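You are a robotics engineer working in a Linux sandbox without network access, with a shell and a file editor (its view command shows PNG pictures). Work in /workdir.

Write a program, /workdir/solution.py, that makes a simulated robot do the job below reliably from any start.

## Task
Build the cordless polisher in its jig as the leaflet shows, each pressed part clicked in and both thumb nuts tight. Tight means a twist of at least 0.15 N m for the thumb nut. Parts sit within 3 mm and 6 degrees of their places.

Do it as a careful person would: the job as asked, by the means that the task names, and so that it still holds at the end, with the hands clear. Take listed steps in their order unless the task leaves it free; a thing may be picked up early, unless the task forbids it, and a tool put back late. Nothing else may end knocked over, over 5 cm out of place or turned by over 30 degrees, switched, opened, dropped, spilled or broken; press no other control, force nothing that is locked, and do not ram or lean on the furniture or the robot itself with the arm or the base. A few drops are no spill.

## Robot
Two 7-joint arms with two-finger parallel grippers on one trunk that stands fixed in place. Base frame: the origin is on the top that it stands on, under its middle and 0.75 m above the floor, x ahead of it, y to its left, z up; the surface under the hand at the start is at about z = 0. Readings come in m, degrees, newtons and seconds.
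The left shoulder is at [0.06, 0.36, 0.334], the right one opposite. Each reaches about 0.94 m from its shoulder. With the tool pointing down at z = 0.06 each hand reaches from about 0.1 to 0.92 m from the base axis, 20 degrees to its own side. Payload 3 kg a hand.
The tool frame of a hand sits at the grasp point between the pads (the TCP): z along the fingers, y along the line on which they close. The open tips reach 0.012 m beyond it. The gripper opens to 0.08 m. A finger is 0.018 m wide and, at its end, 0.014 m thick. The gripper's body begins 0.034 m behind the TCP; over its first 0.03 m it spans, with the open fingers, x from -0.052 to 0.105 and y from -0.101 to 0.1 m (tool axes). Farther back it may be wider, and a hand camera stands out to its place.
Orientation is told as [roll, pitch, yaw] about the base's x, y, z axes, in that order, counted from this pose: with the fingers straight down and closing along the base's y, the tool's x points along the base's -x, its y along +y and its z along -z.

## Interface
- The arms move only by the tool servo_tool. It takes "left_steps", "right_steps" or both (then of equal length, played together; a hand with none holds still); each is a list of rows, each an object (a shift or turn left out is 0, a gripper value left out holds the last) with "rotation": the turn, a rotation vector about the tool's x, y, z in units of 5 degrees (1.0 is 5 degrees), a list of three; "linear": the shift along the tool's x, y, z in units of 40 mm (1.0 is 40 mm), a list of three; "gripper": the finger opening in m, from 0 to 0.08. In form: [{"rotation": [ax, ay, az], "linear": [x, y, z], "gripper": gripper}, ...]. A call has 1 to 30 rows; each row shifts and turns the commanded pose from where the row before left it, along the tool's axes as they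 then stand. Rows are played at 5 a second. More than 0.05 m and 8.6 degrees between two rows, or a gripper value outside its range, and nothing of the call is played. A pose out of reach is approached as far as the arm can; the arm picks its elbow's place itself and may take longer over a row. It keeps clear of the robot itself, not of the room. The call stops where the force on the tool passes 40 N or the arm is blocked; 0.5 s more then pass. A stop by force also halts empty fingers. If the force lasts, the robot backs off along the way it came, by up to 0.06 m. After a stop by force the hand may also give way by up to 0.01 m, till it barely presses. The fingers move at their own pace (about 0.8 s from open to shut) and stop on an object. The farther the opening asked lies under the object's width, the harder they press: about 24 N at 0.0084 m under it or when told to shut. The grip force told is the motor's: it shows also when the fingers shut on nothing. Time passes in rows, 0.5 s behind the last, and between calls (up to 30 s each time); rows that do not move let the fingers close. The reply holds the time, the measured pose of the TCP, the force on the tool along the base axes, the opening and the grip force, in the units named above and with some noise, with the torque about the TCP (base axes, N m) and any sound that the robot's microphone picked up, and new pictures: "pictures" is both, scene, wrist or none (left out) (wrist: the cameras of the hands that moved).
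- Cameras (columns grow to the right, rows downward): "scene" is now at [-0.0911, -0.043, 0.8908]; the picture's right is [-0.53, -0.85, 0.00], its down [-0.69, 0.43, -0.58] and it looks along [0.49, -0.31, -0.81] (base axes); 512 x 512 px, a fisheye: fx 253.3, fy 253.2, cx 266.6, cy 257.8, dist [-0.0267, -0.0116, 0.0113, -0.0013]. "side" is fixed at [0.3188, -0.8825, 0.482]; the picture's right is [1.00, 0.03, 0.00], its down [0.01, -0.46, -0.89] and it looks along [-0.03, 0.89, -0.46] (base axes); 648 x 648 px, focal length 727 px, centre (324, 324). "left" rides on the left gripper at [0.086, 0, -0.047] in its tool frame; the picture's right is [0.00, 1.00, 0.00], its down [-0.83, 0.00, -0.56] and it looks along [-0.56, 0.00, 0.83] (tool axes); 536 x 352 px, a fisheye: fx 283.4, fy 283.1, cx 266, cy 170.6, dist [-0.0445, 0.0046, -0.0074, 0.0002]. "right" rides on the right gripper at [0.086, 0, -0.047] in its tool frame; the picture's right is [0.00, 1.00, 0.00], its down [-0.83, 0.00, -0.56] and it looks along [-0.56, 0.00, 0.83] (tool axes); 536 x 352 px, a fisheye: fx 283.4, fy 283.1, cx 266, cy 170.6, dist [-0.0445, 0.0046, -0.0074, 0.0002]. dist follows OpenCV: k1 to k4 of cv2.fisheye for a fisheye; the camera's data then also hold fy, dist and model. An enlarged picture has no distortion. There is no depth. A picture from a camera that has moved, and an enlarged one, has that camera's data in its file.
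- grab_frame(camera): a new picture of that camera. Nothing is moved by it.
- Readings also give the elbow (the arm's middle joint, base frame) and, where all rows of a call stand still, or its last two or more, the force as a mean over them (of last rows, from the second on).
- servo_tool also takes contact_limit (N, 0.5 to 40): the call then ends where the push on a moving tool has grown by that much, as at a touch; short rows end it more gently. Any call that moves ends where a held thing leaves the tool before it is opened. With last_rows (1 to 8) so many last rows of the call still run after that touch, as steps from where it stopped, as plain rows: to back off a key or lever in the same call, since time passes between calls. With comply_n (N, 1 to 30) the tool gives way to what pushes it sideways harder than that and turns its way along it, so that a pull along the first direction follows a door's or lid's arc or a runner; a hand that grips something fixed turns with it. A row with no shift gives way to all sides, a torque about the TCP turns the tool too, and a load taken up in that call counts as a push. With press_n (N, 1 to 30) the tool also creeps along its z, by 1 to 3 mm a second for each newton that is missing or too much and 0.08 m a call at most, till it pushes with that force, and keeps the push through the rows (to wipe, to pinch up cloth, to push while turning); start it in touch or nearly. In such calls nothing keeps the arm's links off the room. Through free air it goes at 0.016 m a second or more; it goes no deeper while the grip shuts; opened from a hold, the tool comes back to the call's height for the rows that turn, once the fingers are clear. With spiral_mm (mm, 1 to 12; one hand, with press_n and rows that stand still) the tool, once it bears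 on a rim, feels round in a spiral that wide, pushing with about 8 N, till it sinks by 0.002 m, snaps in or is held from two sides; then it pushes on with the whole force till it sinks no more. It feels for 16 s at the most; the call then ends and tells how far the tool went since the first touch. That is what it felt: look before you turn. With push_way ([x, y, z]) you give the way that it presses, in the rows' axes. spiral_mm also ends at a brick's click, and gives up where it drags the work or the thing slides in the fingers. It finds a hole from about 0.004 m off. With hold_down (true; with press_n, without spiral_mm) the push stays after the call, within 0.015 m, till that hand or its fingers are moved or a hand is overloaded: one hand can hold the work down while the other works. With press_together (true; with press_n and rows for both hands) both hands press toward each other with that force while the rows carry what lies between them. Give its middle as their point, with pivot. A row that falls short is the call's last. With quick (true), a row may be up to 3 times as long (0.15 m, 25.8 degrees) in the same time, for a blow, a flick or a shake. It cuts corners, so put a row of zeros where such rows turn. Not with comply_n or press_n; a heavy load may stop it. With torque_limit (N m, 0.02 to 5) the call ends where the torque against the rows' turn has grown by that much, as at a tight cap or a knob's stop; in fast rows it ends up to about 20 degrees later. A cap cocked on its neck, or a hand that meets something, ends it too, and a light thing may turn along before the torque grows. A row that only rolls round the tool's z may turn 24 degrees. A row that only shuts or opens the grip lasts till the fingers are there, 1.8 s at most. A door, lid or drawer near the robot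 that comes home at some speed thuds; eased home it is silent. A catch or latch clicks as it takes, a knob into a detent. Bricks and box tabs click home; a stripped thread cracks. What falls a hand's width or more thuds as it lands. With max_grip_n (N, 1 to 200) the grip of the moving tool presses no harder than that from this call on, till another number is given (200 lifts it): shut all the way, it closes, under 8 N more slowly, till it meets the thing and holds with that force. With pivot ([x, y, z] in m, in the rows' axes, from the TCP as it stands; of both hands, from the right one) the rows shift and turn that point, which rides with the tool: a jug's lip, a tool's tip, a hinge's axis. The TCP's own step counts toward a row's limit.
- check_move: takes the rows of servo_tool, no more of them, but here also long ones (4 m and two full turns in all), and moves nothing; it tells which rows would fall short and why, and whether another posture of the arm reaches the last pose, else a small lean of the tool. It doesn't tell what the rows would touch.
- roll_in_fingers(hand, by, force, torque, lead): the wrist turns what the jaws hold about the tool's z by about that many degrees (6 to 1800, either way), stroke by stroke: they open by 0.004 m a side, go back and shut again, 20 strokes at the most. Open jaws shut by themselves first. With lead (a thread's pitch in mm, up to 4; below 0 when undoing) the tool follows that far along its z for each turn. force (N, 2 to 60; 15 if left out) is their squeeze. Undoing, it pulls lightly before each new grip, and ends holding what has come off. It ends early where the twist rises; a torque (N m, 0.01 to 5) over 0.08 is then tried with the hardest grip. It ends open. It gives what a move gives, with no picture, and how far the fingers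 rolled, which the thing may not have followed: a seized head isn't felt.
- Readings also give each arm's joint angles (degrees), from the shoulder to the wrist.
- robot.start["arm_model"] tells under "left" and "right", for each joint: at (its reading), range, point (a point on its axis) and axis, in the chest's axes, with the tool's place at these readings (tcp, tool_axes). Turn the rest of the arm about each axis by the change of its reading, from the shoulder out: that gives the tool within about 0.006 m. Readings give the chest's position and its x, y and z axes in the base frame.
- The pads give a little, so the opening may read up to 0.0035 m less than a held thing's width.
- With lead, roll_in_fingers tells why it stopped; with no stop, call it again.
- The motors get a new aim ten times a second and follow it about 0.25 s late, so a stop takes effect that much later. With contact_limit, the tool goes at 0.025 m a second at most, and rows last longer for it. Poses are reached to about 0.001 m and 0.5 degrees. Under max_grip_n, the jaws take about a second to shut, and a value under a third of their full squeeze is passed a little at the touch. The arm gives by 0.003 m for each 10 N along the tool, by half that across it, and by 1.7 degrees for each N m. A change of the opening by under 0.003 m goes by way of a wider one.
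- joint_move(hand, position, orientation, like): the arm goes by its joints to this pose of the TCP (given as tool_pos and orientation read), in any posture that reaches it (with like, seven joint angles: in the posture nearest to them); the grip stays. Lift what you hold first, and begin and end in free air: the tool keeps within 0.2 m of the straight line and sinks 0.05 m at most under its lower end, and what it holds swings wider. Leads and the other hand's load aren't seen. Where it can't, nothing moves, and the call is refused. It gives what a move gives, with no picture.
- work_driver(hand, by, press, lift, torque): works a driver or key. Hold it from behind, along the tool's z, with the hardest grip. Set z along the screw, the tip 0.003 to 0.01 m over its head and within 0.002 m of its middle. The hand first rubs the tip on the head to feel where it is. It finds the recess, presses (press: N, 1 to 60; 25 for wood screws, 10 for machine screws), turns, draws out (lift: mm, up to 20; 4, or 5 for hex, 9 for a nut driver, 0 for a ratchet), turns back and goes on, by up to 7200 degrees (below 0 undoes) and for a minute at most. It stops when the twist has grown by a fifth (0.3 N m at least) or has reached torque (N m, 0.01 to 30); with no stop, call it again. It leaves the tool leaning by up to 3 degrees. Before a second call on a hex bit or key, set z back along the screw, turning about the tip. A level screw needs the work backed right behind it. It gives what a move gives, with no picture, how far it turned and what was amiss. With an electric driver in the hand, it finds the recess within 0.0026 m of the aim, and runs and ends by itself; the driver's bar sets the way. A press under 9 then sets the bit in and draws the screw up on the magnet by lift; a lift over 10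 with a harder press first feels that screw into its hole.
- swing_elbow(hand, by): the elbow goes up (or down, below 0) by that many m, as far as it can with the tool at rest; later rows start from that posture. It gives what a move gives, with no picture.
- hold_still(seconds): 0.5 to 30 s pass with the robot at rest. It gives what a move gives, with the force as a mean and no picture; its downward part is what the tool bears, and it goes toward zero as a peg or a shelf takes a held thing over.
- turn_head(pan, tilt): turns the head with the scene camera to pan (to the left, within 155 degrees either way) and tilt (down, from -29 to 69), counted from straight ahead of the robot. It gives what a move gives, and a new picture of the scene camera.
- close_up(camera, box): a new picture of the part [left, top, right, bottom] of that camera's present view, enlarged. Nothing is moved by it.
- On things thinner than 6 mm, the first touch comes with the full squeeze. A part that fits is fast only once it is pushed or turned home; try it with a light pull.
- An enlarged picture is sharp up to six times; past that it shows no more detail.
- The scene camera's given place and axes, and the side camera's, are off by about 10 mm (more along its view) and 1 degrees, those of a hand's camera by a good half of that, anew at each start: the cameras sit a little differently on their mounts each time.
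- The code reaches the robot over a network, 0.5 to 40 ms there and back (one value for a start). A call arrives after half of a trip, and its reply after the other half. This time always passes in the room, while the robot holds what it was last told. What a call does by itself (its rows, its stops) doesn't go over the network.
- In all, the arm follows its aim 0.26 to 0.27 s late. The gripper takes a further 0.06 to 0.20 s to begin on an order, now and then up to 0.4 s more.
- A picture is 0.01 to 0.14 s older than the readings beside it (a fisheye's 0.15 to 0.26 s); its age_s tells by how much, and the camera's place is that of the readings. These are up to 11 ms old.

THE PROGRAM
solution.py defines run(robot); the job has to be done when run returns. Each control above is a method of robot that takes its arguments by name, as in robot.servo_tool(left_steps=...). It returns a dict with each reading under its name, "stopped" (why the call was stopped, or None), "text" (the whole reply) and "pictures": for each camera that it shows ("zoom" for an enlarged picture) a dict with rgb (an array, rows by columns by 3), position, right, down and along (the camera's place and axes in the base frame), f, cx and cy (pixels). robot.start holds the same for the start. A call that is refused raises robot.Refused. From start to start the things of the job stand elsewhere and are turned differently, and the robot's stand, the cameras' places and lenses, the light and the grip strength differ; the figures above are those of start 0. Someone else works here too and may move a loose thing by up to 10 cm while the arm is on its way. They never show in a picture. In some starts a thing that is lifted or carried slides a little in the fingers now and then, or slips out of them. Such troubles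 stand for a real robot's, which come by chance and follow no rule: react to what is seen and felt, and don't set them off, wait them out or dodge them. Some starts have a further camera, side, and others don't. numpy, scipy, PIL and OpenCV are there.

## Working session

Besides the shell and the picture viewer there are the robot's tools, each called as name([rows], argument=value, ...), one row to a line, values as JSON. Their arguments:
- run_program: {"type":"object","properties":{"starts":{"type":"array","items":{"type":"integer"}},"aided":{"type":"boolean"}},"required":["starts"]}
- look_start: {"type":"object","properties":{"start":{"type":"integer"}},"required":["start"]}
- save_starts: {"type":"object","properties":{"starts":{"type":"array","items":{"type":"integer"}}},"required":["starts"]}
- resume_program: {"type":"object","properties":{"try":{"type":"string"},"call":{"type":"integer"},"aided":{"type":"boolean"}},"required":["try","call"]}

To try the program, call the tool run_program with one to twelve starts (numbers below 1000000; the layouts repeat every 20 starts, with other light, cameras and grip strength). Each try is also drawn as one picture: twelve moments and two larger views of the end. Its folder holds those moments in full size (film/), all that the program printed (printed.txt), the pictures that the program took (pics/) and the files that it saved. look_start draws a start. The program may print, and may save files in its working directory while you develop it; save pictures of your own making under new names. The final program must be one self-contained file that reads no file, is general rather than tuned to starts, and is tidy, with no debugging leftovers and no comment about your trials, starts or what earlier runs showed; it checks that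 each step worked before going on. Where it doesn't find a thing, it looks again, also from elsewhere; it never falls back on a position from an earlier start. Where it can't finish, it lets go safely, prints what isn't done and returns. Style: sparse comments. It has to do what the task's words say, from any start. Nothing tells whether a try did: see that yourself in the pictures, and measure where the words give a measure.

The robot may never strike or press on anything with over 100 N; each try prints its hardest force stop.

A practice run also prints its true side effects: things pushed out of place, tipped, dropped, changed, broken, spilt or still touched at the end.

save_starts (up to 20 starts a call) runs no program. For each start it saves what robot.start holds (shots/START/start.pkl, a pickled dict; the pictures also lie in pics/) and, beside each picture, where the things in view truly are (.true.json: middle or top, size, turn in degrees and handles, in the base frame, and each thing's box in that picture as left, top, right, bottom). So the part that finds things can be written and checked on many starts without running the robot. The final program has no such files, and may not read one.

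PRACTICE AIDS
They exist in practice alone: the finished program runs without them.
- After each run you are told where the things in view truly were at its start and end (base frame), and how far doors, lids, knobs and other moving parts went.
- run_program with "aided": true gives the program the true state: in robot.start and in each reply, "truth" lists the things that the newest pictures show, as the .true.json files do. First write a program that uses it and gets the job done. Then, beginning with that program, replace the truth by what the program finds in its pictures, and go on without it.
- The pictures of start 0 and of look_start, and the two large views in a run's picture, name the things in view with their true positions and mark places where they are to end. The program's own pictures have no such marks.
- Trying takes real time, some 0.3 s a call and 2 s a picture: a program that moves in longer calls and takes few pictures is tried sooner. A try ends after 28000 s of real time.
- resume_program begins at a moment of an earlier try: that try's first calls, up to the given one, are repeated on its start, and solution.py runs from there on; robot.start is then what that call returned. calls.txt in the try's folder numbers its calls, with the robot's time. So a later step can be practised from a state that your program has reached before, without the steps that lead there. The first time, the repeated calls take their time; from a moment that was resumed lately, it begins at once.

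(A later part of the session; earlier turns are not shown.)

```bash
cd /workdir; sed -n 590,815p dev/p3_job.py
```

```text
        for lean in range(-30, 71, 5):
            tool = hand_pose([0, 0, 0], 0, lean)
            left, drop = askew(step.kind, tilt(tool @ self.held)), max(0, hang(tool) + 1.5 - hang(tool, load))
            z = self.mat + hang(tool, load) + drop
            if left < most and drop < fall:
                yield max(left - max(now - 90, easy), 0) / 2.5 + left / 15 + drop / 2 + abs(lean) / 30, lean, 170 if lean > 10 else 50, z
            elif lean == present:
                yield 25, lean, 30 if self.held[0, 2] > 0 else 180, z

    def drag(self, step, tool):
        """The hand's level shift that draws a leaning spindle upright while its foot stays on the mat."""
        T = tool @ self.held
        if step.kind != 'spindle' or tilt(T) > 45:
            return np.zeros(3)
        return -T[:3, 2] * [1, 1, 0] * (np.linalg.inv(self.held)[2, 3] + 6)

    def righting_pose(self, step):
        """The hand's pose that puts a tumbled part on a free spot of the mat, as upright as the hand can lean it."""
        arm, load = self.arm, apply(self.held, bulk(step.kind))
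        points = np.vstack([self.obstacles(), self.beyond(MAT_EDGE)])
        low, high = np.sort([T[:3, 3] for T in sum(self.homes.values(), [])], 0)[[1, -2]]
        spots = lattice((low + high) / 2, (high - low) / 2 * [1, 1, 0], 14)
        space = np.array([spacing(points, spot).min() for spot in spots]) - np.ptp(load, axis=0).max() / 2
        costs = spacing(spots, arm.tool[:3, 3]) / 100 + np.maximum(0, 35 - space) / 5 + self.setbacks * np.random.random(len(spots))
        options = [(cost + costs[i] + abs(twist - best) / 50, spots[i], z, arm.side * (arm.bearing(spots[i]) + twist), lean)
                   for (cost, lean, best, z), i, twist in
                   product(self.righting_leans(step, load), np.flatnonzero(space > 4), range(-90, 191, 20))]
        refused = set()
        for _, spot, z, yaw, lean in sorted(options, key=lambda option: option[0]):
            goal, stance = hand_pose(np.r_[spot[:2], z], yaw, lean), (*np.round(spot[:2] / 60), round(yaw / 30), lean // 15)
            end = moved(goal, self.drag(step, goal))
            if len(step.turns) == 1 and not -50 < arm.twist(hand_pose(spot, heading(goal @ self.held))) < 140:
                continue
            if stance not in refused and all(room_for(T, arm.gap + 12, around(T, points), load) > 3 for T in (goal, end)):
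                if arm.reaches(self.way_to(goal) + [moved(T, [-5, 0, -3]) for T in (goal, end)]):
                    log('   righting', goal[:3, 3], arm.angles(goal)[:2], 'left %.0f' % tilt(goal @ self.held), 'drop %.0f' % (z - self.mat - hang(goal, load)), 'refused', len(refused))  #DEV
                    return goal
                refused.add(stance)

    def set_down(self, step):
        arm = self.arm
        if step.kind == 'spindle' and not tumbled(step.kind, arm.tool @ self.held):
            self.held = self.spindle_hold()
        righting = step.kind == 'spindle' or tumbled(step.kind, arm.tool @ self.held)
        goal = None if righting else self.home_for(step)
        goal = self.righting_pose(step) if goal is None else goal
        if goal is None:
            return
        self.carry(step, moved(goal, 20 * UP))
        arm.settle(moved(goal, 20 * UP), within=0.3 + righting)
        arm.descend(max(goal[2, 3] - 8, self.mat + hang(goal) + 1), 4, 3)
        log('   set down', (arm.tool - goal)[:3, 3], arm.reading('force'))  #DEV
        if np.linalg.norm(self.drag(step, goal)) > 4:
            arm.sweep(self.drag(step, goal))
            log('   swept', (arm.tool - goal)[:3, 3], self.drag(step, goal), arm.gap)  #DEV

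    # -------------------------------------------------------- putting in

    def spindle_hold(self):
        tag('hold', 'spindle', self.held)  #DEV
        held, merit = find_held_spindle(self.arm.look_between_fingers())
        log('   spindle hold', round(merit, 2), held[:3, 3], '%.0f' % np.degrees(np.arctan2(-held[0, 2], -held[2, 2])), DEV.truth(STEPS[1], self.arm.tool @ held))  #DEV
        return held if merit > 0.45 else self.held

    def check_hold(self, step, trust=0.5):
        """Makes sure that the part is still between the fingers, and follows it if it has slid."""
        if not self.arm.holds(step.width):
            raise Trouble(f'the {step.name} is no longer held properly')
        if step.kind == 'spindle':
            held = self.spindle_hold()
            if tilt(DOWN @ held[:3, :3]) > 9:
                raise Trouble(f'the {step.name} has turned in the fingers')
            if trust == 1 or abs(held - self.held)[2, 3] > 4:
                self.held = pose(held[:3, 3], self.held[:3, :3])
            return
        tag('hold', step.kind, self.held)  #DEV
        view, shape = self.arm.look_between_fingers(), SHAPES[step.kind]

        def seen(drop, pitch, give):
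            guess = view.tool @ pose([0, 0, drop], rot('y', pitch)) @ self.held
            T, support = fit([view], shape, guess, [2, 0.3, 2, 0, give, 0.5 * bool(shape.period)], axes=view.tool[:3, :3])
            return support * min(1, Match(view, shape, T, 0.5).seen / in_view), np.linalg.inv(view.tool) @ T
        in_view = Match(view, shape, view.tool @ self.held, 0.5).seen
        support, held = seen(0, 0, 0)
        log('   hold', round(support, 2), (held - self.held)[:3, 3], DEV.truth(step, view.tool @ self.held))  #DEV
        if support < 0.7:
            slid = max((seen(drop, pitch, 3) for drop in (0, 3, 6, 9) for pitch in (0, -12, 12)), key=lambda s: s[0])
            log('   hold alt', round(slid[0], 2), (slid[1] - self.held)[:3, 3], '%.1f' % tilt(slid[1] @ np.linalg.inv(self.held)))  #DEV
            if slid[0] > support + 0.2:
                support, held = slid
        shift, pitch = (held - self.held)[:3, 3] * [1, 0, 1], tilt(held @ np.linalg.inv(self.held))
        if support > 0.75 and 2 < pitch < 9 and step.kind not in ('nut', 'lid') and not step.offset:
            self.held = pose(self.held[:3, 3] + shift, held[:3, :3])
        elif self.setbacks < 2 and (support < 0.45 or pitch > 4):
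            raise Trouble(f'the {step.name} has turned in the fingers')
        elif support > 0.45 and np.linalg.norm(shift) > 1:
            self.held = moved(self.held, (shift[2] + 0.6 * shift[0]) * UP if shift[2] > 1.5 else trust * shift)

    def aim(self, step):
        """Looks where exactly the part has to go."""
        arm, seat = self.arm, self.seat(step)
        if step.kind == 'lid':
            self.measure_studs()
            return self.seat(step)
        over = self.grasp(step, seat, heading(seat) + self.placing_turn(step), 0)
        arm.move(*self.way_to(at_height(over, self.mat + step.entry + HOVER + step.tip)), rest=2,
                 opening=60 if self.held is None else None)
        if step.pin:
            T = self.find_pin(step.pin, at_height(seat, self.mat), step.entry - 5)
            if T is not None and step.clicks:
                self.housing = moved(self.housing, (T - seat)[:3, 3] * [1, 1, 0])
            return seat if T is None else at_height(T, seat[2, 3])
        tag('seat', step.kind, self.housing)  #DEV
        T, support = fit([arm.look(seat[:3, 3], 55)], HOUSING, self.housing, [1, 1, 0, 0, 0, 0.1], (1.5, 1.2, 0.8, 0.5, 0.5))
        log('   housing', round(support, 2), desc(T))  #DEV
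        if support > 0.22:
            self.housing = T
        return self.seat(step)

    def holding_at(self, step, seat, height, shift=(0, 0)):
        """The hand's pose with the held part at a height over the mat, in line with its seat."""
        return at_height(seat, self.mat) @ flat([*shift, height]) @ np.linalg.inv(self.held)

    def load_height(self):
        return (self.arm.tool @ self.held)[2, 3] - self.mat

    def lower(self, step, height, limit, pace=1.5):
        """Lowers the held part to a height, fingers permitting. True if it met something on the way."""
        height = max(height, RIM_Z + 0.8 - step.tip)
        return self.arm.descend(self.arm.tool[2, 3] + height - self.load_height(), limit, pace)

    def line_up(self, step, seat, shift):
        """Brings the held part just over its seat."""
        above = self.holding_at(step, seat, step.entry + 4, shift)
        self.arm.rise(above[2, 3])
        self.arm.move(above, step=10)
        self.arm.settle(above, apply(self.held, [[u, 0, 0] for u in ((110, -124) if step.kind == 'lid' else (0,))]))

    def enter(self, step, seat):
        """Starts the held part into its pocket or onto its pin."""
        arm = self.arm

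        def blocked(limit):
            met = self.lower(step, step.entry - 4, limit)
            log('   entry %.1f' % (self.load_height() - step.entry), limit, met, arm.reading('force'))  #DEV
            return met and self.load_height() > step.entry - 1.5
        # A part that is held off its middle would turn in the fingers if it were pushed or dragged round.
        for shift in ((0, 0), (-1, 0), (1, 0), (0, 0.9), (0, -0.9)) if step.offset else ((0, 0),):
            self.line_up(step, seat, shift)
            if not blocked(4) or not step.offset and not blocked(8):
                return
        if not step.offset:
            arm.feel_for_hole()
        if self.load_height() > step.entry - 1.8:
            raise Missed(f'the {step.name} did not go in')

    def push_home(self, step):
        for tries_left in (2, 1, 0):
            self.lower(step, step.seat + 4, 6, 3)
            self.lower(step, step.seat - 2.5, 8)
            log('   seat %.1f' % (self.load_height() - step.seat), self.arm.reading('force'))  #DEV
            if self.load_height() < step.seat + 5 or step.clicks and 'snap' in self.link.events:
                break
            if not tries_left or step.offset:
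                raise Missed(f'the {step.name} stuck on its way in')
            self.arm.feel_for_hole()
        if step.clicks and 'snap' not in self.link.events:
            self.lower(step, step.seat - 2.5, 16)
            log('   seat harder %.1f' % (self.load_height() - step.seat), self.arm.reading('force'))  #DEV

    def mendable(self, step):
        """Whether the part under a cap has popped loose while it can still be got at."""
        return step.cap and step.cap.brim and 'pop' in self.link.events and self.setbacks < 6

    def thread(self, step, seat):
        """Starts a cap onto its pin without bearing on it. Each miss tells where the pin is less likely to be."""
        arm = self.arm
        spots = lattice([0, 0, 0], [2, 2, 0], 0.25)
        odds = np.exp(-spacing(spots, np.zeros(3)) / 0.35)
        for tries in range(9):
            if self.mendable(step):
                self.press_pin(step, seat)
            shift = max(spots, key=lambda spot: odds @ np.exp(-(spacing(spots, spot) / 0.5) ** 2))
            self.line_up(step, seat, shift[:2])
            z = arm.tool[2, 3] + step.entry - self.load_height()
            met = arm.descend(z - step.cap.depth, 4) or arm.creep(z - step.cap.depth + 0.6, 3)
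            tried = (np.linalg.inv(seat) @ arm.tool @ self.held)[:3, 3]
            log('   thread', step.kind, shift[:2], tried[:2], '%.1f' % (self.load_height() - step.entry), met, sorted(self.link.events))  #DEV
            if met or self.mendable(step) or self.link.noticed('snap'):
                odds *= np.interp(spacing(spots, tried), [0.2, 0.7 + 0.4 * met], [0.1, 1])
            elif step.cap.depth > 1 or spacing(tried, shift) < 0.45 + 0.1 * tries:
                return
        raise Missed(f'the {step.name} did not go on')

    def press_pin(self, step, seat):
        """Clicks the part that bears the pin home again, with the underside of the held cap."""
        for way in (1, -1, 1):
            self.link.noticed('pop')
            self.line_up(step, seat, way * step.cap.brim * self.arm.tool[:2, 1] @ seat[:2, :2])
            self.lower(step, step.entry - 4, 6)
            log('   press pin %.1f' % (self.load_height() - step.entry), sorted(self.link.events))  #DEV
            if self.link.noticed('snap') and 'pop' not in self.link.events:
                return
        self.link.events.add('pop')
        raise Trouble(f'the part under the {step.name} has come loose')

    def insert(self, step, seat, trust=0.5):
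        """Puts the held part in as far as the fingers can take it."""
        self.carry(step, self.holding_at(step, seat, step.entry + 13))
        self.check_hold(step, trust)
        if step.cap:
            return self.thread(step, seat)
        self.enter(step, seat)
        if step.kind != 'nut':
            self.push_home(step)

    def release(self, step):
        self.held = None
        self.arm.grip(step.width + 9)
        self.arm.rise(self.mat + step.seat + step.height + TIP + 12, gently=10)

    def poise(self, top, opening=0, aside=0):
        """Brings the fingertips over a point. They close only when they are clear of the work."""
        arm, along = self.arm, heading(self.housing)
        goal = hand_pose(top + 18 * UP, along + 90 * round((arm.angles(arm.tool)[0] - along) / 90)) @ flat([aside, 0, 0])
        way = [goal] if np.hypot(*(arm.tool - goal)[:2, 3]) < 12 + aside else self.way_to(goal)
```

```bash
cd /workdir; cat dev/p2_arm.py dev/p0_dev.py dev/build.py; cat /tmp/x7.py
```

```text
# ---------------------------------------------------------------- the arms

HAND_BOXES = [(32, 32, 101, 34), (52, 0, 35, 34), (0, 105, 18, 34), (125, 125, 125, 165)]  # behind, ahead, aside, above


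class Trouble(Exception):
    pass


def hand_pose(position, yaw, lean=0.0):
    return pose(position, rot('ZY', [yaw, lean]) @ DOWN)


def hang(tool, points=None):
    """How far the hand, or points that it holds, reach down under the TCP."""
    if points is None:
        points = [[x, 0, -above] for behind, ahead, _, above in HAND_BOXES + [(9, 9, 0, -TIP)] for x in (-behind, ahead)]
    return float(-(points @ tool[2, :3]).min())


def around(tool, points):
    return points[spacing(points, tool[:3, 3]) < 135 + 200 * np.hypot(*tool[:2, 2])]


def clearance(tool, opening, points, load=None):
    """The least distance, up to 12, from the hand with its load, or from their way down, to any of the points."""
    bottom = tool[2, 3] - max(hang(tool), hang(tool, load))
    x, y, z = apply(np.linalg.inv(tool), points[points[:, 2] > bottom - 12]).T
    y = abs(y)
    boxes = [(b, a, -w, w, -above) for b, a, w, above in HAND_BOXES]
    boxes += [(w, w, opening / 2, opening / 2 + t, end) for w, t, end in ((9, 15, TIP), (10, 20, -4), (11, 27, -16))]
    if load is not None:
        boxes.append((-load[:, 0].min(), load[:, 0].max(), 0, abs(load[:, 1]).max(), load[:, 2].max()))
    gaps = [np.linalg.norm(np.maximum([np.maximum(-behind - x, x - ahead), np.maximum(near - y, y - far), z - end], 0), axis=0)
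            for behind, ahead, near, far, end in boxes]
    return float(np.min(gaps, initial=12))


def room_for(tool, opening, points, load=None):
    """The clearance of a hand that comes straight down, however it leans."""
    heights = (0, 12, 24, 36) if tool[2, 2] > -0.95 else (0,)
    return min(clearance(moved(tool, z * UP), opening, points, load) for z in heights)


class Link:
    """The robot, its latest readings and what it has heard."""

    def __init__(self, robot):
        self.robot, self.reply = robot, dict(robot.start)
        self.events = set()

    def __call__(self, control, **arguments):
        DEV.count += 1  #DEV
        try:
            reply = getattr(self.robot, control)(**arguments)
        except self.robot.Refused as refusal:
            raise Trouble(f'{control} was refused: {refusal}')
        self.reply.update(reply)
        for line in reply['text'].splitlines():
            if line.startswith('heard'):
                self.events.update(sound for sound in ('snap', 'pop') if sound in line)
        if 'left the tool' in (reply['stopped'] or ''):
            self.events.add('left the tool')
        DEV.note(self, control, arguments, reply)  #DEV
        return reply

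    def noticed(self, event):
        """Whether this has happened since it was last asked. A part snaps home and pops loose."""
        came = event in self.events
        self.events.discard(event)
        return came


class Arm:
    """Each arm works across the robot's middle, as neither can reach down beside its own foot."""

    def __init__(self, link, hand):
        self.link, self.hand = link, hand
        self.side = 1 if hand == 'right' else -1
        self.foot = np.array([60.0, -360.0 * self.side])
        self.lens = link.robot.start['pictures'][hand]
        self.mount, self.white = np.zeros(6), None

    def reading(self, name):
        return np.array(self.link.reply[f'{self.hand}_{name}'], float)

    @property
    def tool(self):
        return pose(self.reading('tool_pos') * 1000, rot('xyz', self.reading('orientation')) @ DOWN)

    @property
    def gap(self):
        return float(self.reading('finger_gap')) * 1000

    def unwound(self, yaw):
        return self.side * (wrap(self.side * yaw - 95) + 95)

    def angles(self, T):
        yaw, lean, roll = Rot.from_matrix(T[:3, :3] @ DOWN).as_euler('ZYX', degrees=True)
        return np.array([self.unwound(yaw), lean, roll])

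    def bearing(self, point):
        """The direction from the arm's foot to a point, counted toward the far side."""
        return np.degrees(np.arctan2(self.side * (point[1] - self.foot[1]), point[0] - self.foot[0]))

    def twist(self, tool):
        return self.side * self.angles(tool)[0] - self.bearing(tool[:3, 3])

    def outward(self, housing):
        """The housing's middle, with x along it toward the side on which this arm works."""
        return housing @ flat([0, 0, 0], 0 if housing[1, 0] * self.side > 0 else 180)

    def path(self, goals, step=40.0, turn=8.0):
        """The poses from here through the goals, at most a step and a turn apart."""
        path = [self.tool]
        for goal in goals:
            start, a, b = path[-1][:3, 3], self.angles(path[-1]), self.angles(goal)
            count = int(np.ceil(max(np.linalg.norm(goal[:3, 3] - start) / step, np.linalg.norm(b - a) / turn, 1) - 0.01))
            path += [pose(start + k * (goal[:3, 3] - start), rot('ZYX', a + k * (b - a)) @ DOWN)
                     for k in np.arange(1, count + 1) / count]
        return path

    def rows(self, goals, step=40.0, turn=8.0):
        path = self.path(goals, step, turn)
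        changes = [np.linalg.inv(before) @ after for before, after in zip(path, path[1:])]
        return [{'linear': (change[:3, 3] / 40).tolist(),
                 'rotation': (Rot.from_matrix(change[:3, :3]).as_rotvec(degrees=True) / 5).tolist()} for change in changes]

    def plumb(self, drop, step):
        """Rows straight down (up below 0) that leave the rest of the commanded pose alone."""
        count = int(np.ceil(abs(drop) / step))
        return [{'linear': (-self.tool[2, :3] * drop / count / 40).tolist()} for _ in range(count)]

    def play(self, rows, **options):
        """Plays rows. True if a touch or a twist that was asked for ended them; other stops are trouble."""
        for i in range(0, len(rows), 30):
            stopped = self.link('servo_tool', **{f'{self.hand}_steps': rows[i:i + 30]}, **options)['stopped']
            if stopped and (not options or any(word in stopped for word in ('left the', 'slipped', 'blocked'))):
                raise Trouble(stopped)
            if stopped:
                return True
        return False

    def reaches(self, goals):
        rows = self.rows(goals, 120, 40)
        if len(rows) > 30:
            return self.reaches(goals[::-2][::-1])
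        return 'every row is in reach' in self.link('check_move', **{f'{self.hand}_steps': rows})['text']

    def move(self, *goals, step=40.0, opening=None, rest=0):
        rows = self.rows(goals, step)
        if opening is not None:
            rows[0]['gripper'] = min(opening, 80) / 1000
        for _ in range(2):
            self.play(rows + [{}] * rest)
            short = np.linalg.norm(self.tool[:3, 3] - goals[-1][:3, 3])
            if short > 4: log('   SHORT', self.tool[:3, 3] - goals[-1][:3, 3], self.reading('joint angles'), [l for l in self.link.reply['text'].splitlines() if not l.startswith(('left', 'right', 'chest', 'head'))])  #DEV
            if short < 7:
                return
            if short > 40:
                break
            rows = self.rows(goals[-1:], 10)
        raise Trouble('the arm fell short')

    def settle(self, goal, points=((0, 0, TIP),), within=0.3):
        """Corrects the pose until the given points of the tool are over their places."""
        for tries_left in range(5, -1, -1):
            off = apply(goal, points) - apply(self.tool, points)
            if abs(off).max() > 8:
                raise Trouble('the arm fell short')
            if not tries_left or np.hypot(*off[:, :2].T).max() < within + 0.06 * (5 - tries_left):
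                log('   settle', 5 - tries_left, off.ravel())  #DEV
                return
            self.play([{name: [0.7 * v for v in values] for name, values in row.items()} for row in self.rows([goal])])

    def descend(self, z, limit, step=1.5):
        """Goes straight down to a height. True if it met something on the way."""
        drop = self.tool[2, 3] - z
        return drop > 0.1 and self.play(self.plumb(drop, step), contact_limit=limit)

    def creep(self, z, limit):
        """Like descend, but in steps so small that it ends right at a click, or with a push hardly over the limit."""
        for _ in range(50):
            if self.reading('force')[2] > limit:
                return True
            if self.tool[2, 3] < z or 'snap' in self.link.events:
                break
            self.play(self.plumb(0.3, 1))
            log('      creep %.1f' % (self.tool[2, 3] - z), self.tool[:2, 3], self.reading('force'))  #DEV
        return False

    def feel_for_hole(self):
        before = self.tool
        self.play([{}] * 5, press_n=6, spiral_mm=3, push_way=(-before[2, :3]).tolist())
        *aside, rise = (self.tool - before)[:3, 3]
        log('   SPIRAL', (self.tool - before)[:3, 3])  #DEV
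        if np.hypot(*aside) > 4.5 and not (rise < -4 and 'snap' in self.link.events):
            raise Trouble('the hand slid off while feeling for the hole')

    def sweep(self, shift):
        """Moves sideways, pressing down lightly, with a grip so slack that what is held can turn in it."""
        try:
            self.play([{'gripper': 0}, {}, {}], max_grip_n=4)
            self.play([{}] * 2 + self.rows([moved(self.tool, shift)], 2), press_n=3, push_way=(-self.tool[2, :3]).tolist())
        finally:
            self.play([{'gripper': (self.gap + 12) / 1000}], max_grip_n=200)

    def rise(self, z, gently=0.0):
        height = z - self.tool[2, 3]
        if height > 1:
            gently = min(gently, height)
            self.play(self.plumb(-gently, 5) + self.plumb(gently - height, 30))
        height, way = z - self.tool[2, 3], (self.over_work(z) - self.tool)[:3, 3] * [1, 1, 0]
        if height > 10:  # folded up or stretched out, the arm only gets higher on a slant
            log('   SLANT', self.tool[:3, 3], height)  #DEV
            self.play(self.rows([moved(self.tool, height * (UP + 0.7 * way / max(np.linalg.norm(way), 1)))], 20))

    def grip(self, opening):
        self.play([{'gripper': min(opening, 80) / 1000}])

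    def holds(self, width):
        return abs(self.gap - width + 1) < 4 and self.reading('gripper_force') > 3

    def swing(self, T, like):
        orientation = Rot.from_matrix(T[:3, :3] @ DOWN).as_euler('xyz', degrees=True).tolist()
        for tries_left in (2, 1, 0):
            try:
                return self.link('joint_move', hand=self.hand, position=(T[:3, 3] / 1000).tolist(),
                                 orientation=orientation, like=like)
            except Trouble as trouble:
                log('TROUBLE swing', trouble)  #DEV
                if not tries_left:
                    raise

    def over_work(self, z):
        return hand_pose([300, 130 * self.side, z], 90 * self.side)

    def come(self, z):
        """Goes over the work with the elbow up."""
        T = self.over_work(z)
        turn = self.bearing(T[:3, 3])
        self.swing(T, [turn, 5, 0, 122, 0, 53, turn - 90])

    def withdraw(self, z):
        """A swing by the joints dips, so the hand first goes well up; a stretched arm has to draw in for that."""
        self.rise(z)
        if self.side * self.tool[1, 3] > 150 or self.tool[2, 3] < z - 10:
            self.play(self.rows([self.over_work(z)]))
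        self.come(z)

    def park(self):
        self.swing(hand_pose([200, -800 * self.side, 500], 0), [0, -36, -53, 111, -28, 92, -48])

    def picture(self, u, v, half):
        height, width = self.lens['rgb'].shape[:2]
        u, v = int(np.clip(u, half, width - half)), int(np.clip(v, half, height - half))
        for _ in range(3):
            before = self.tool
            time.sleep(0.3)  # a picture is up to 0.26 s older than its readings
            reply = self.link('close_up', camera=self.hand, box=[u - half, v - half, u + half, v + half])
            if np.linalg.norm((self.tool - before)[:3, 3]) < 0.45:
                break
            log('   moving', (self.tool - before)[:3, 3])  #DEV
        view = View(reply['pictures']['zoom'], self.tool[:3, 3], self.mount, self.white)
        DEV.keep(self, view)  #DEV
        return view

    def look(self, point, radius):
        """An enlarged picture of what lies within `radius` of a point."""
        d = apply(np.linalg.inv(self.tool @ nudged(pose(CAMERA_AT, CAMERA_AXES), self.mount, CAMERA_AXES)), point)
        return self.picture(*to_pixels(self.lens, d), int(np.clip(self.lens['f'] * radius / np.linalg.norm(d), 45, 140)))

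    def look_between_fingers(self):
        return self.picture(self.lens['cx'], np.inf, 115)

    def look_around(self):
        return self.picture(self.lens['cx'], 0, 140)

import pickle, base64, time as _time
np.set_printoptions(suppress=True, precision=2, linewidth=220)
class DEV:
    count = 0; t = 0; label = None; things = None; state = None; n = 0; jab = False
    @classmethod
    def note(c, link, control, args, reply):
        c.t = reply.get('t', c.t)
        if reply.get('truth'): c.things = reply['truth']
        s = reply.get('stopped')
        for line in reply['text'].splitlines():
            if line.startswith('heard'): log('   ***', line, 'call', c.count)
        if s and 'as much as was asked' not in s and 'torque' not in s and 'bears again' not in s: log('   STOP', control, s[:260])
    @classmethod
    def keep(c, arm, view):
        lens = {k: v for k, v in view.lens.items() if k != 'rgb'}
        with open('views.pkl', 'ab') as f:
            pickle.dump(dict(call=c.count, tag=c.label, hand=arm.hand, lens=lens, tcp=arm.tool[:3, 3], mount=arm.mount, white=arm.white, gap=arm.gap, truth=c.things, jpg=cv2.imencode('.png', view.lens['rgb'])[1]), f)
    @classmethod
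    def truth(c, step, T):
        th = c.things
        while isinstance(th, dict): th = th.get('things') or next(iter(th.values()), None)
        if not th: return ''
        th = [t for t in th if t['name'] in step.name]
        if not th: return ''
        mid = apply(T, [5 * (step.kind == 'motor'), 0, step.height / 2])
        t = min(th, key=lambda t: np.linalg.norm(np.array(t['centre']) * 1000 - mid))
        return f"TRUE-off {np.array(t['centre']) * 1000 - mid} yaw {t.get('yaw')} tilt {t.get('tilt')}"
    @classmethod
    def save(c, job, step):
        log('==', step.name, 'call', c.count)
        if step is STEPS[0] or step.kind == 'lid':
            log('   seen', {k: [(round(float(m), 2), T[:2, 3].round().astype(int).tolist()) for m, T in v] for k, v in job.sightings.items()})
        with open('states.pkl', 'ab') as f:
            pickle.dump((c.count, dict(arms=[(a.mount, a.white) for a in job.arms], arm=job.arms.index(job.arm), done=len(job.done), count=c.count,
                  rest={k: v for k, v in vars(job).items() if k not in ("link", "arms", "arm", "done", "stuck")})), f)
    @classmethod
    def after(c, job, step):
        if step is not STEPS[-1] or not c.things: return
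        arm = job.arm
        def zs():
            job.link('grab_frame', camera='scene'); th = c.things
            while isinstance(th, dict): th = th.get('things') or next(iter(th.values()), None)
            return {t['name'][-6:]: round(t['centre'][2] * 1000, 1) for t in th if abs(t['centre'][0] - .272) < .01}
        log('PULL before', zs())
        for s in (STEPS[10], STEPS[11], STEPS[14]):
            seat = job.seat(s); yaw = heading(arm.outward(job.housing))
            arm.move(*job.way_to(hand_pose(seat[:3, 3] + (s.height + HOVER) * UP, yaw)), opening=s.width + 14, rest=2)
            T, sup = fit([job.look_at(s, seat)], SHAPES[s.kind], seat, [1, 1, 0, 0, 0, 0])
            tool = job.grasp(s, T, yaw, 0); above = moved(tool, 18 * UP)
            arm.move(above, step=20); arm.settle(above); arm.descend(tool[2, 3], 5, 4); arm.settle(tool, within=.2)
            arm.grip(s.width - 6); z0 = arm.tool[2, 3]; job.link.events.clear(); out = []
            log('PULL', s.kind, 'grip', arm.gap, arm.reading('gripper_force'), arm.reading('force'))
            for i in range(10):
                arm.play(arm.plumb(-0.7, 1) + [{}] * 3); out.append((round(arm.tool[2, 3] - z0, 1), arm.reading('force')[2]))
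                if 'pop' in job.link.events: break
            log('PULL', s.kind, ' '.join(f'{a}:{b}' for a, b in out), 'POP' * ('pop' in job.link.events), zs())
            job.release(s)
    @classmethod
    def restore(c, job):
        if not c.state: return False
        s = pickle.loads(base64.b64decode(c.state))
        for a, (m, w), lens in zip(job.arms, s['arms'], s['lenses']): a.mount, a.white, a.lens = m, w, dict(lens, rgb=np.zeros((352, 536, 1)))
        job.arm = job.arms[s['arm']]; job.done = STEPS[:s['done']]; c.count = s['count']
        vars(job).update(s['rest'])
        return True
def log(*a):
    with open('log.txt', 'a') as f: print(f'{DEV.t:4.0f}', *a, file=f)
def tag(*a): DEV.label = a
def desc(T): return f"{T[:3,3]} {heading(T):.2f}"
"""build.py dev|final [run_dir step_index]"""
import sys,re,pickle,base64,json
D='/workdir/dev/'
src=''.join(open(D+f).read() for f in ('p1_vision.py','p2_arm.py','p3_job.py'))
if sys.argv[1]=='final':
    src=''.join(l for l in src.splitlines(True) if '#DEV' not in l).replace('          self.begin()','        self.begin()')
else:
    src+=open(D+'p0_dev.py').read()
    if len(sys.argv)>2:
        run=sys.argv[2]; S=[]
        with open(run+'/states.pkl','rb') as f:
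            while True:
                try: S.append(pickle.load(f))
                except EOFError: break
        call,s=[x for x in S if x[1]['done']==int(sys.argv[3])][0]
        import glob
        st=run.split('_start')[1].strip('/'); first=sorted(glob.glob(f'/workdir/runs/*_start{st}/pics/000_left.json'))[-1]
        s['lenses']=[json.load(open(first.replace('left',h))) for h in ('left','right')]
        src+=f'DEV.state = {base64.b64encode(pickle.dumps(s))!r}\n'
        src=src.replace("link.robot.start['pictures'][hand]","None")
        print('resume at call',call)
open('/workdir/solution.py','w').write(src)
open('/workdir/dev/sol.py','w').write(src)
compile(src,'solution.py','exec')

def things():
    th = DEV.things
    while isinstance(th, dict): th = th.get('things') or next(iter(th.values()), None)
    return th or []
def zs(job, names=('switch', 'button')):
    job.link('grab_frame', camera='scene')
    return {t['name'][-7:]: (np.array(t['centre']) * 1000).round(1).tolist() + [t.get('tilt')] for t in things() if any(n in t['name'] for n in names)}
def creep(job, total, d=0.5, until=None, label=''):
    arm = job.arm; out = []
    for i in range(int(abs(total) / d)):
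        job.link.events.clear()
        arm.play(arm.plumb(np.sign(total) * d, 1) + [{}] * 4)
        out.append(f"{arm.tool[2, 3] - job.mat:.1f}{arm.reading('force')}{sorted(job.link.events) or ''}")
        if until and until in job.link.events or abs(arm.reading('force')[2]) > 12: break
    log('CREEP', label, '\n      ' + '\n      '.join(out))
def start(robot):
    job = Job(robot); DEV.restore(job); return job
def over(job, step, seat, h=4):
    above = job.holding_at(step, seat, step.entry + h); arm = job.arm
    arm.rise(above[2, 3]); arm.move(above, step=10); arm.settle(above, apply(job.held, [[0, 0, 0]]))
def heard(job):
    e = sorted(job.link.events); job.link.events.clear(); return e
def fetch(job, step):
    T = job.locate(step); job.use(job.arms_for(T[:3, 3])[0])
    seat = job.aim(step); job.pick(step)
    job.carry(step, job.holding_at(step, seat, step.entry + 13)); job.check_hold(step)
    return seat
def let_fall(job, step, seat, depth, names):
    arm = job.arm
    over(job, step, seat, 3); heard(job)
    met = job.lower(step, step.entry - depth, 4, 1); log('ENTRY %.1f' % (job.load_height() - step.entry), met, arm.reading('force'), heard(job))
    tool = at_height(arm.tool, arm.tool[2, 3] + step.seat - job.load_height()); held = job.held; job.held = None
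    arm.grip(step.width + 9); log('OPEN', heard(job), zs(job, names))
    arm.rise(job.mat + step.entry + step.height + TIP + 4, gently=10)
    return tool, held
def press_top(job, step, seat, limit, opening, height, names):
    arm = job.arm; top = at_height(seat, job.mat + step.seat + height + TIP)[:3, 3]
    goal = hand_pose(top + 12 * UP, arm.angles(arm.tool)[0])
    arm.move(goal, opening=opening, rest=3); arm.settle(goal, within=0.5); heard(job)
    met = arm.descend(top[2] - 6, limit); log('PRESS', limit, met, '%.1f' % (arm.tool[2, 3] - top[2]), arm.reading('force'), heard(job))
    arm.rise(goal[2, 3] + 6, gently=5); log('UP', heard(job), zs(job, names))
def pull_off(job, step, tool, held, names):
    arm = job.arm; above = moved(tool, 22 * UP)
    arm.move(above, opening=step.width + 9, rest=3); arm.settle(above); arm.descend(tool[2, 3], 5, 4)
    arm.grip(0); job.held = held; log('REGRIP', arm.gap, heard(job))
    for i in range(5):
        arm.play(arm.plumb(-(step.entry - step.seat + 9) / 5, 1.5) + [{}] * 2); log('LIFT %.1f' % (job.load_height() - step.seat), arm.reading('force'), heard(job), zs(job, names) if i in (0, 4) else '')
TRUE=dict(bearing=[(307,155)],spindle=[(232,155)],bush=[(227,215)],motor=[(227,280)],ring=[(227,355)],speed=[(307,215)],switch=[(307,270)],battery=[(302,355)],wheel=[(209,60)],button=[(209,-120)],nut=[(227,-210),(227,-265)],plate=[(230,-345)],pad=[(230,-430)],lid=[(316,-327)])
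def blind(robot):
    import os, re
    job = Job(robot); job.n = int(re.search(r'start(\d+)', os.getcwd())[1])
    for arm in job.arms: arm.rise(420)
    job.arms[0].park(); job.housing = flat([272, -30, 6], 90)
    for k, ps in TRUE.items():
        job.sightings[k] = [(0.95, flat([*p, job.mat], 90)) for p in ps]
    job.homes = {kind: job.wanted(kind) for kind in SHAPES}; job.fixtures = job.wanted('spindle')
    def inspect(self, step, T):
        self.link('grab_frame', camera=self.arm.hand)
        t = min([t for t in things() if t['name'] in step.name], key=lambda t: np.linalg.norm(np.array(t['centre'][:2]) * 1000 - T[:2, 3]))
        at = np.array(t['centre'][:2]) * 1000 - (step.kind == 'motor') * 5 * rot('z', t['yaw'] + 180)[:2, 0]
        if np.linalg.norm(at - T[:2, 3]) < 3: return T
        self.sightings[step.kind].insert(0, (1, flat([*at, self.mat], t['yaw'] + 180))); self.lost = None
    Job.inspect = inspect; Job.aim = lambda self, step: self.seat(step); Job.check_hold = lambda *a: None; Job.looks_placed = lambda *a: True
    job.use(job.arms[1])
    return job
def do(job, i):
    log('==', STEPS[i].name, DEV.count); job.build(STEPS[i]); job.secure()
_pick = Job.pick
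def pick(self, step):
    for _ in range(3):
        try: return _pick(self, step)
        except Trouble as t:
            if not hasattr(self, 'n'): raise
            log('repick', t); self.held = None; self.arm.grip(80); self.arm.rise(200, gently=20); self.link('grab_frame', camera=self.arm.hand)
            t = [t for t in things() if t['name'] in step.name][0]; self.failed.clear()
            self.sightings[step.kind] = [(1, flat([*np.array(t['centre'][:2]) * 1000, self.mat], t['yaw'] + 180))]; self.lost = None
Job.pick = pick

def run(robot):
    job = blind(robot); v = job.n; at = {}
    STEPS[14].cap.aside = [0, 13, 17][v % 3]
    _thread = Job.thread
    def thread(self, step, seat):
        _thread(self, step, seat); at[step.u] = (self.arm.tool @ self.held)[:2, 3]
    Job.thread = thread
    def aim(self, step):
        T = self.seat(step).copy(); T[:2, 3] = at.get(step.u, T[:2, 3]); return T
    Job.aim = aim
    try:
        for i in (0, 1) + (4, 10) * (v < 5) + (13, 14): do(job, i)
    except Exception as t: log('FAIL', __import__('traceback').format_exc()[-300:])
```

```bash
cd /workdir; ls runs | tail -60 | tr '\n' ' '; echo; for r in 041 044 045 046; do for d in runs/${r}_*; do echo $d; grep -hE "PRESS|tap |UP |==" $d/log.txt | cut -c1-150 | head -14; done; done | head -150
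```

```text
039_start77 039_start78 039_start79 039_start80 040_start74 041_start74 042_start0 042_start1 042_start10 042_start11 042_start2 042_start3 042_start4 042_start5 042_start6 042_start7 042_start8 042_start9 043_start0 043_start1 043_start10 043_start2 043_start3 043_start6 043_start8 043_start9 044_start0 044_start1 044_start10 044_start11 044_start2 044_start3 044_start4 044_start5 044_start6 044_start7 044_start8 044_start9 045_start0 045_start1 045_start2 045_start3 046_start0 046_start1 046_start2 046_start3 047_start0 047_start1 047_start10 047_start11 047_start2 047_start3 047_start4 047_start5 047_start6 047_start7 047_start8 047_start9 048_start3 049_start3 
runs/041_start74
 621 PRESS 8 True -0.0 [ 1.  -0.2  1.6] ['pop', 'snap']
 622 UP [] {'le bush': [272.0, 81.0, 32.0, 0], 'spindle': [273.0, 81.0, 39.0, 0], 'g plate': [273.0, 81.0, 70.0, 0]}
 653 PRESS 6 True 0.1 [-0.1 -0.4  0.8] ['snap']
 654 UP [] {'switch': [272.0, -56.0, 32.0, 0], ' button': [272.0, -56.0, 51.0, 0]}
runs/044_start0
   8 == ball bearing 4
  35 == geared spindle 28
  57 == switch 48
runs/044_start1
   8 == ball bearing 4
  34 == geared spindle 26
  58 == switch 47
runs/044_start10
   8 == ball bearing 4
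  31 == geared spindle 23
  56 == switch 47
runs/044_start11
   8 == ball bearing 4
  35 == geared spindle 28
  62 == switch 52
runs/044_start2
   7 == ball bearing 4
  38 == geared spindle 32
  59 == switch 50
runs/044_start3
   7 == ball bearing 4
  33 == geared spindle 27
  59 == switch 50
runs/044_start4
   8 == ball bearing 4
runs/044_start5
   7 == ball bearing 4
  33 == geared spindle 27
  58 == switch 50
runs/044_start6
   8 == ball bearing 4
  38 == geared spindle 32
  62 == switch 54
runs/044_start7
   7 == ball bearing 4
  32 == geared spindle 25
  51 == switch 43
runs/044_start8
   7 == ball bearing 4
  32 == geared spindle 27
  55 == switch 46
runs/044_start9
   7 == ball bearing 4
  38 == geared spindle 30
  64 == switch 54
runs/045_start0
   8 == ball bearing 4
  37 == geared spindle 31
  60 == spindle bush 50
  87 == motor 71
runs/045_start1
   9 == ball bearing 4
  36 == geared spindle 29
  60 == spindle bush 48
  85 == motor 68
runs/045_start2
   7 == ball bearing 4
  36 == geared spindle 30
  55 == spindle bush 47
  79 == motor 68
runs/045_start3
   7 == ball bearing 4
  33 == geared spindle 28
  62 == spindle bush 52
 105 == motor 87
runs/046_start0
   7 == ball bearing 4
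  44 == geared spindle 36
  65 == spindle bush 53
  98 == motor 80
runs/046_start1
   9 == ball bearing 4
  36 == geared spindle 29
  61 == spindle bush 50
  93 == motor 76
 121 == switch 103
 146 == speed control 128
 173 == battery pack 151
 202 == top shell 178
 238 == first thumb nut 202
 342 == second thumb nut 245
runs/046_start2
   7 == ball bearing 4
  37 == geared spindle 31
  57 == spindle bush 49
  82 == motor 65
 123 == switch 107
 144 == speed control 129
 170 == battery pack 149
runs/046_start3
   7 == ball bearing 4
  33 == geared spindle 26
  67 == spindle bush 51
  90 == motor 72
 129 == switch 111
 154 == speed control 138
 177 == battery pack 158
 206 == top shell 184
 239 == first thumb nut 205
 345 == second thumb nut 250
 518 == balance ring 358
```

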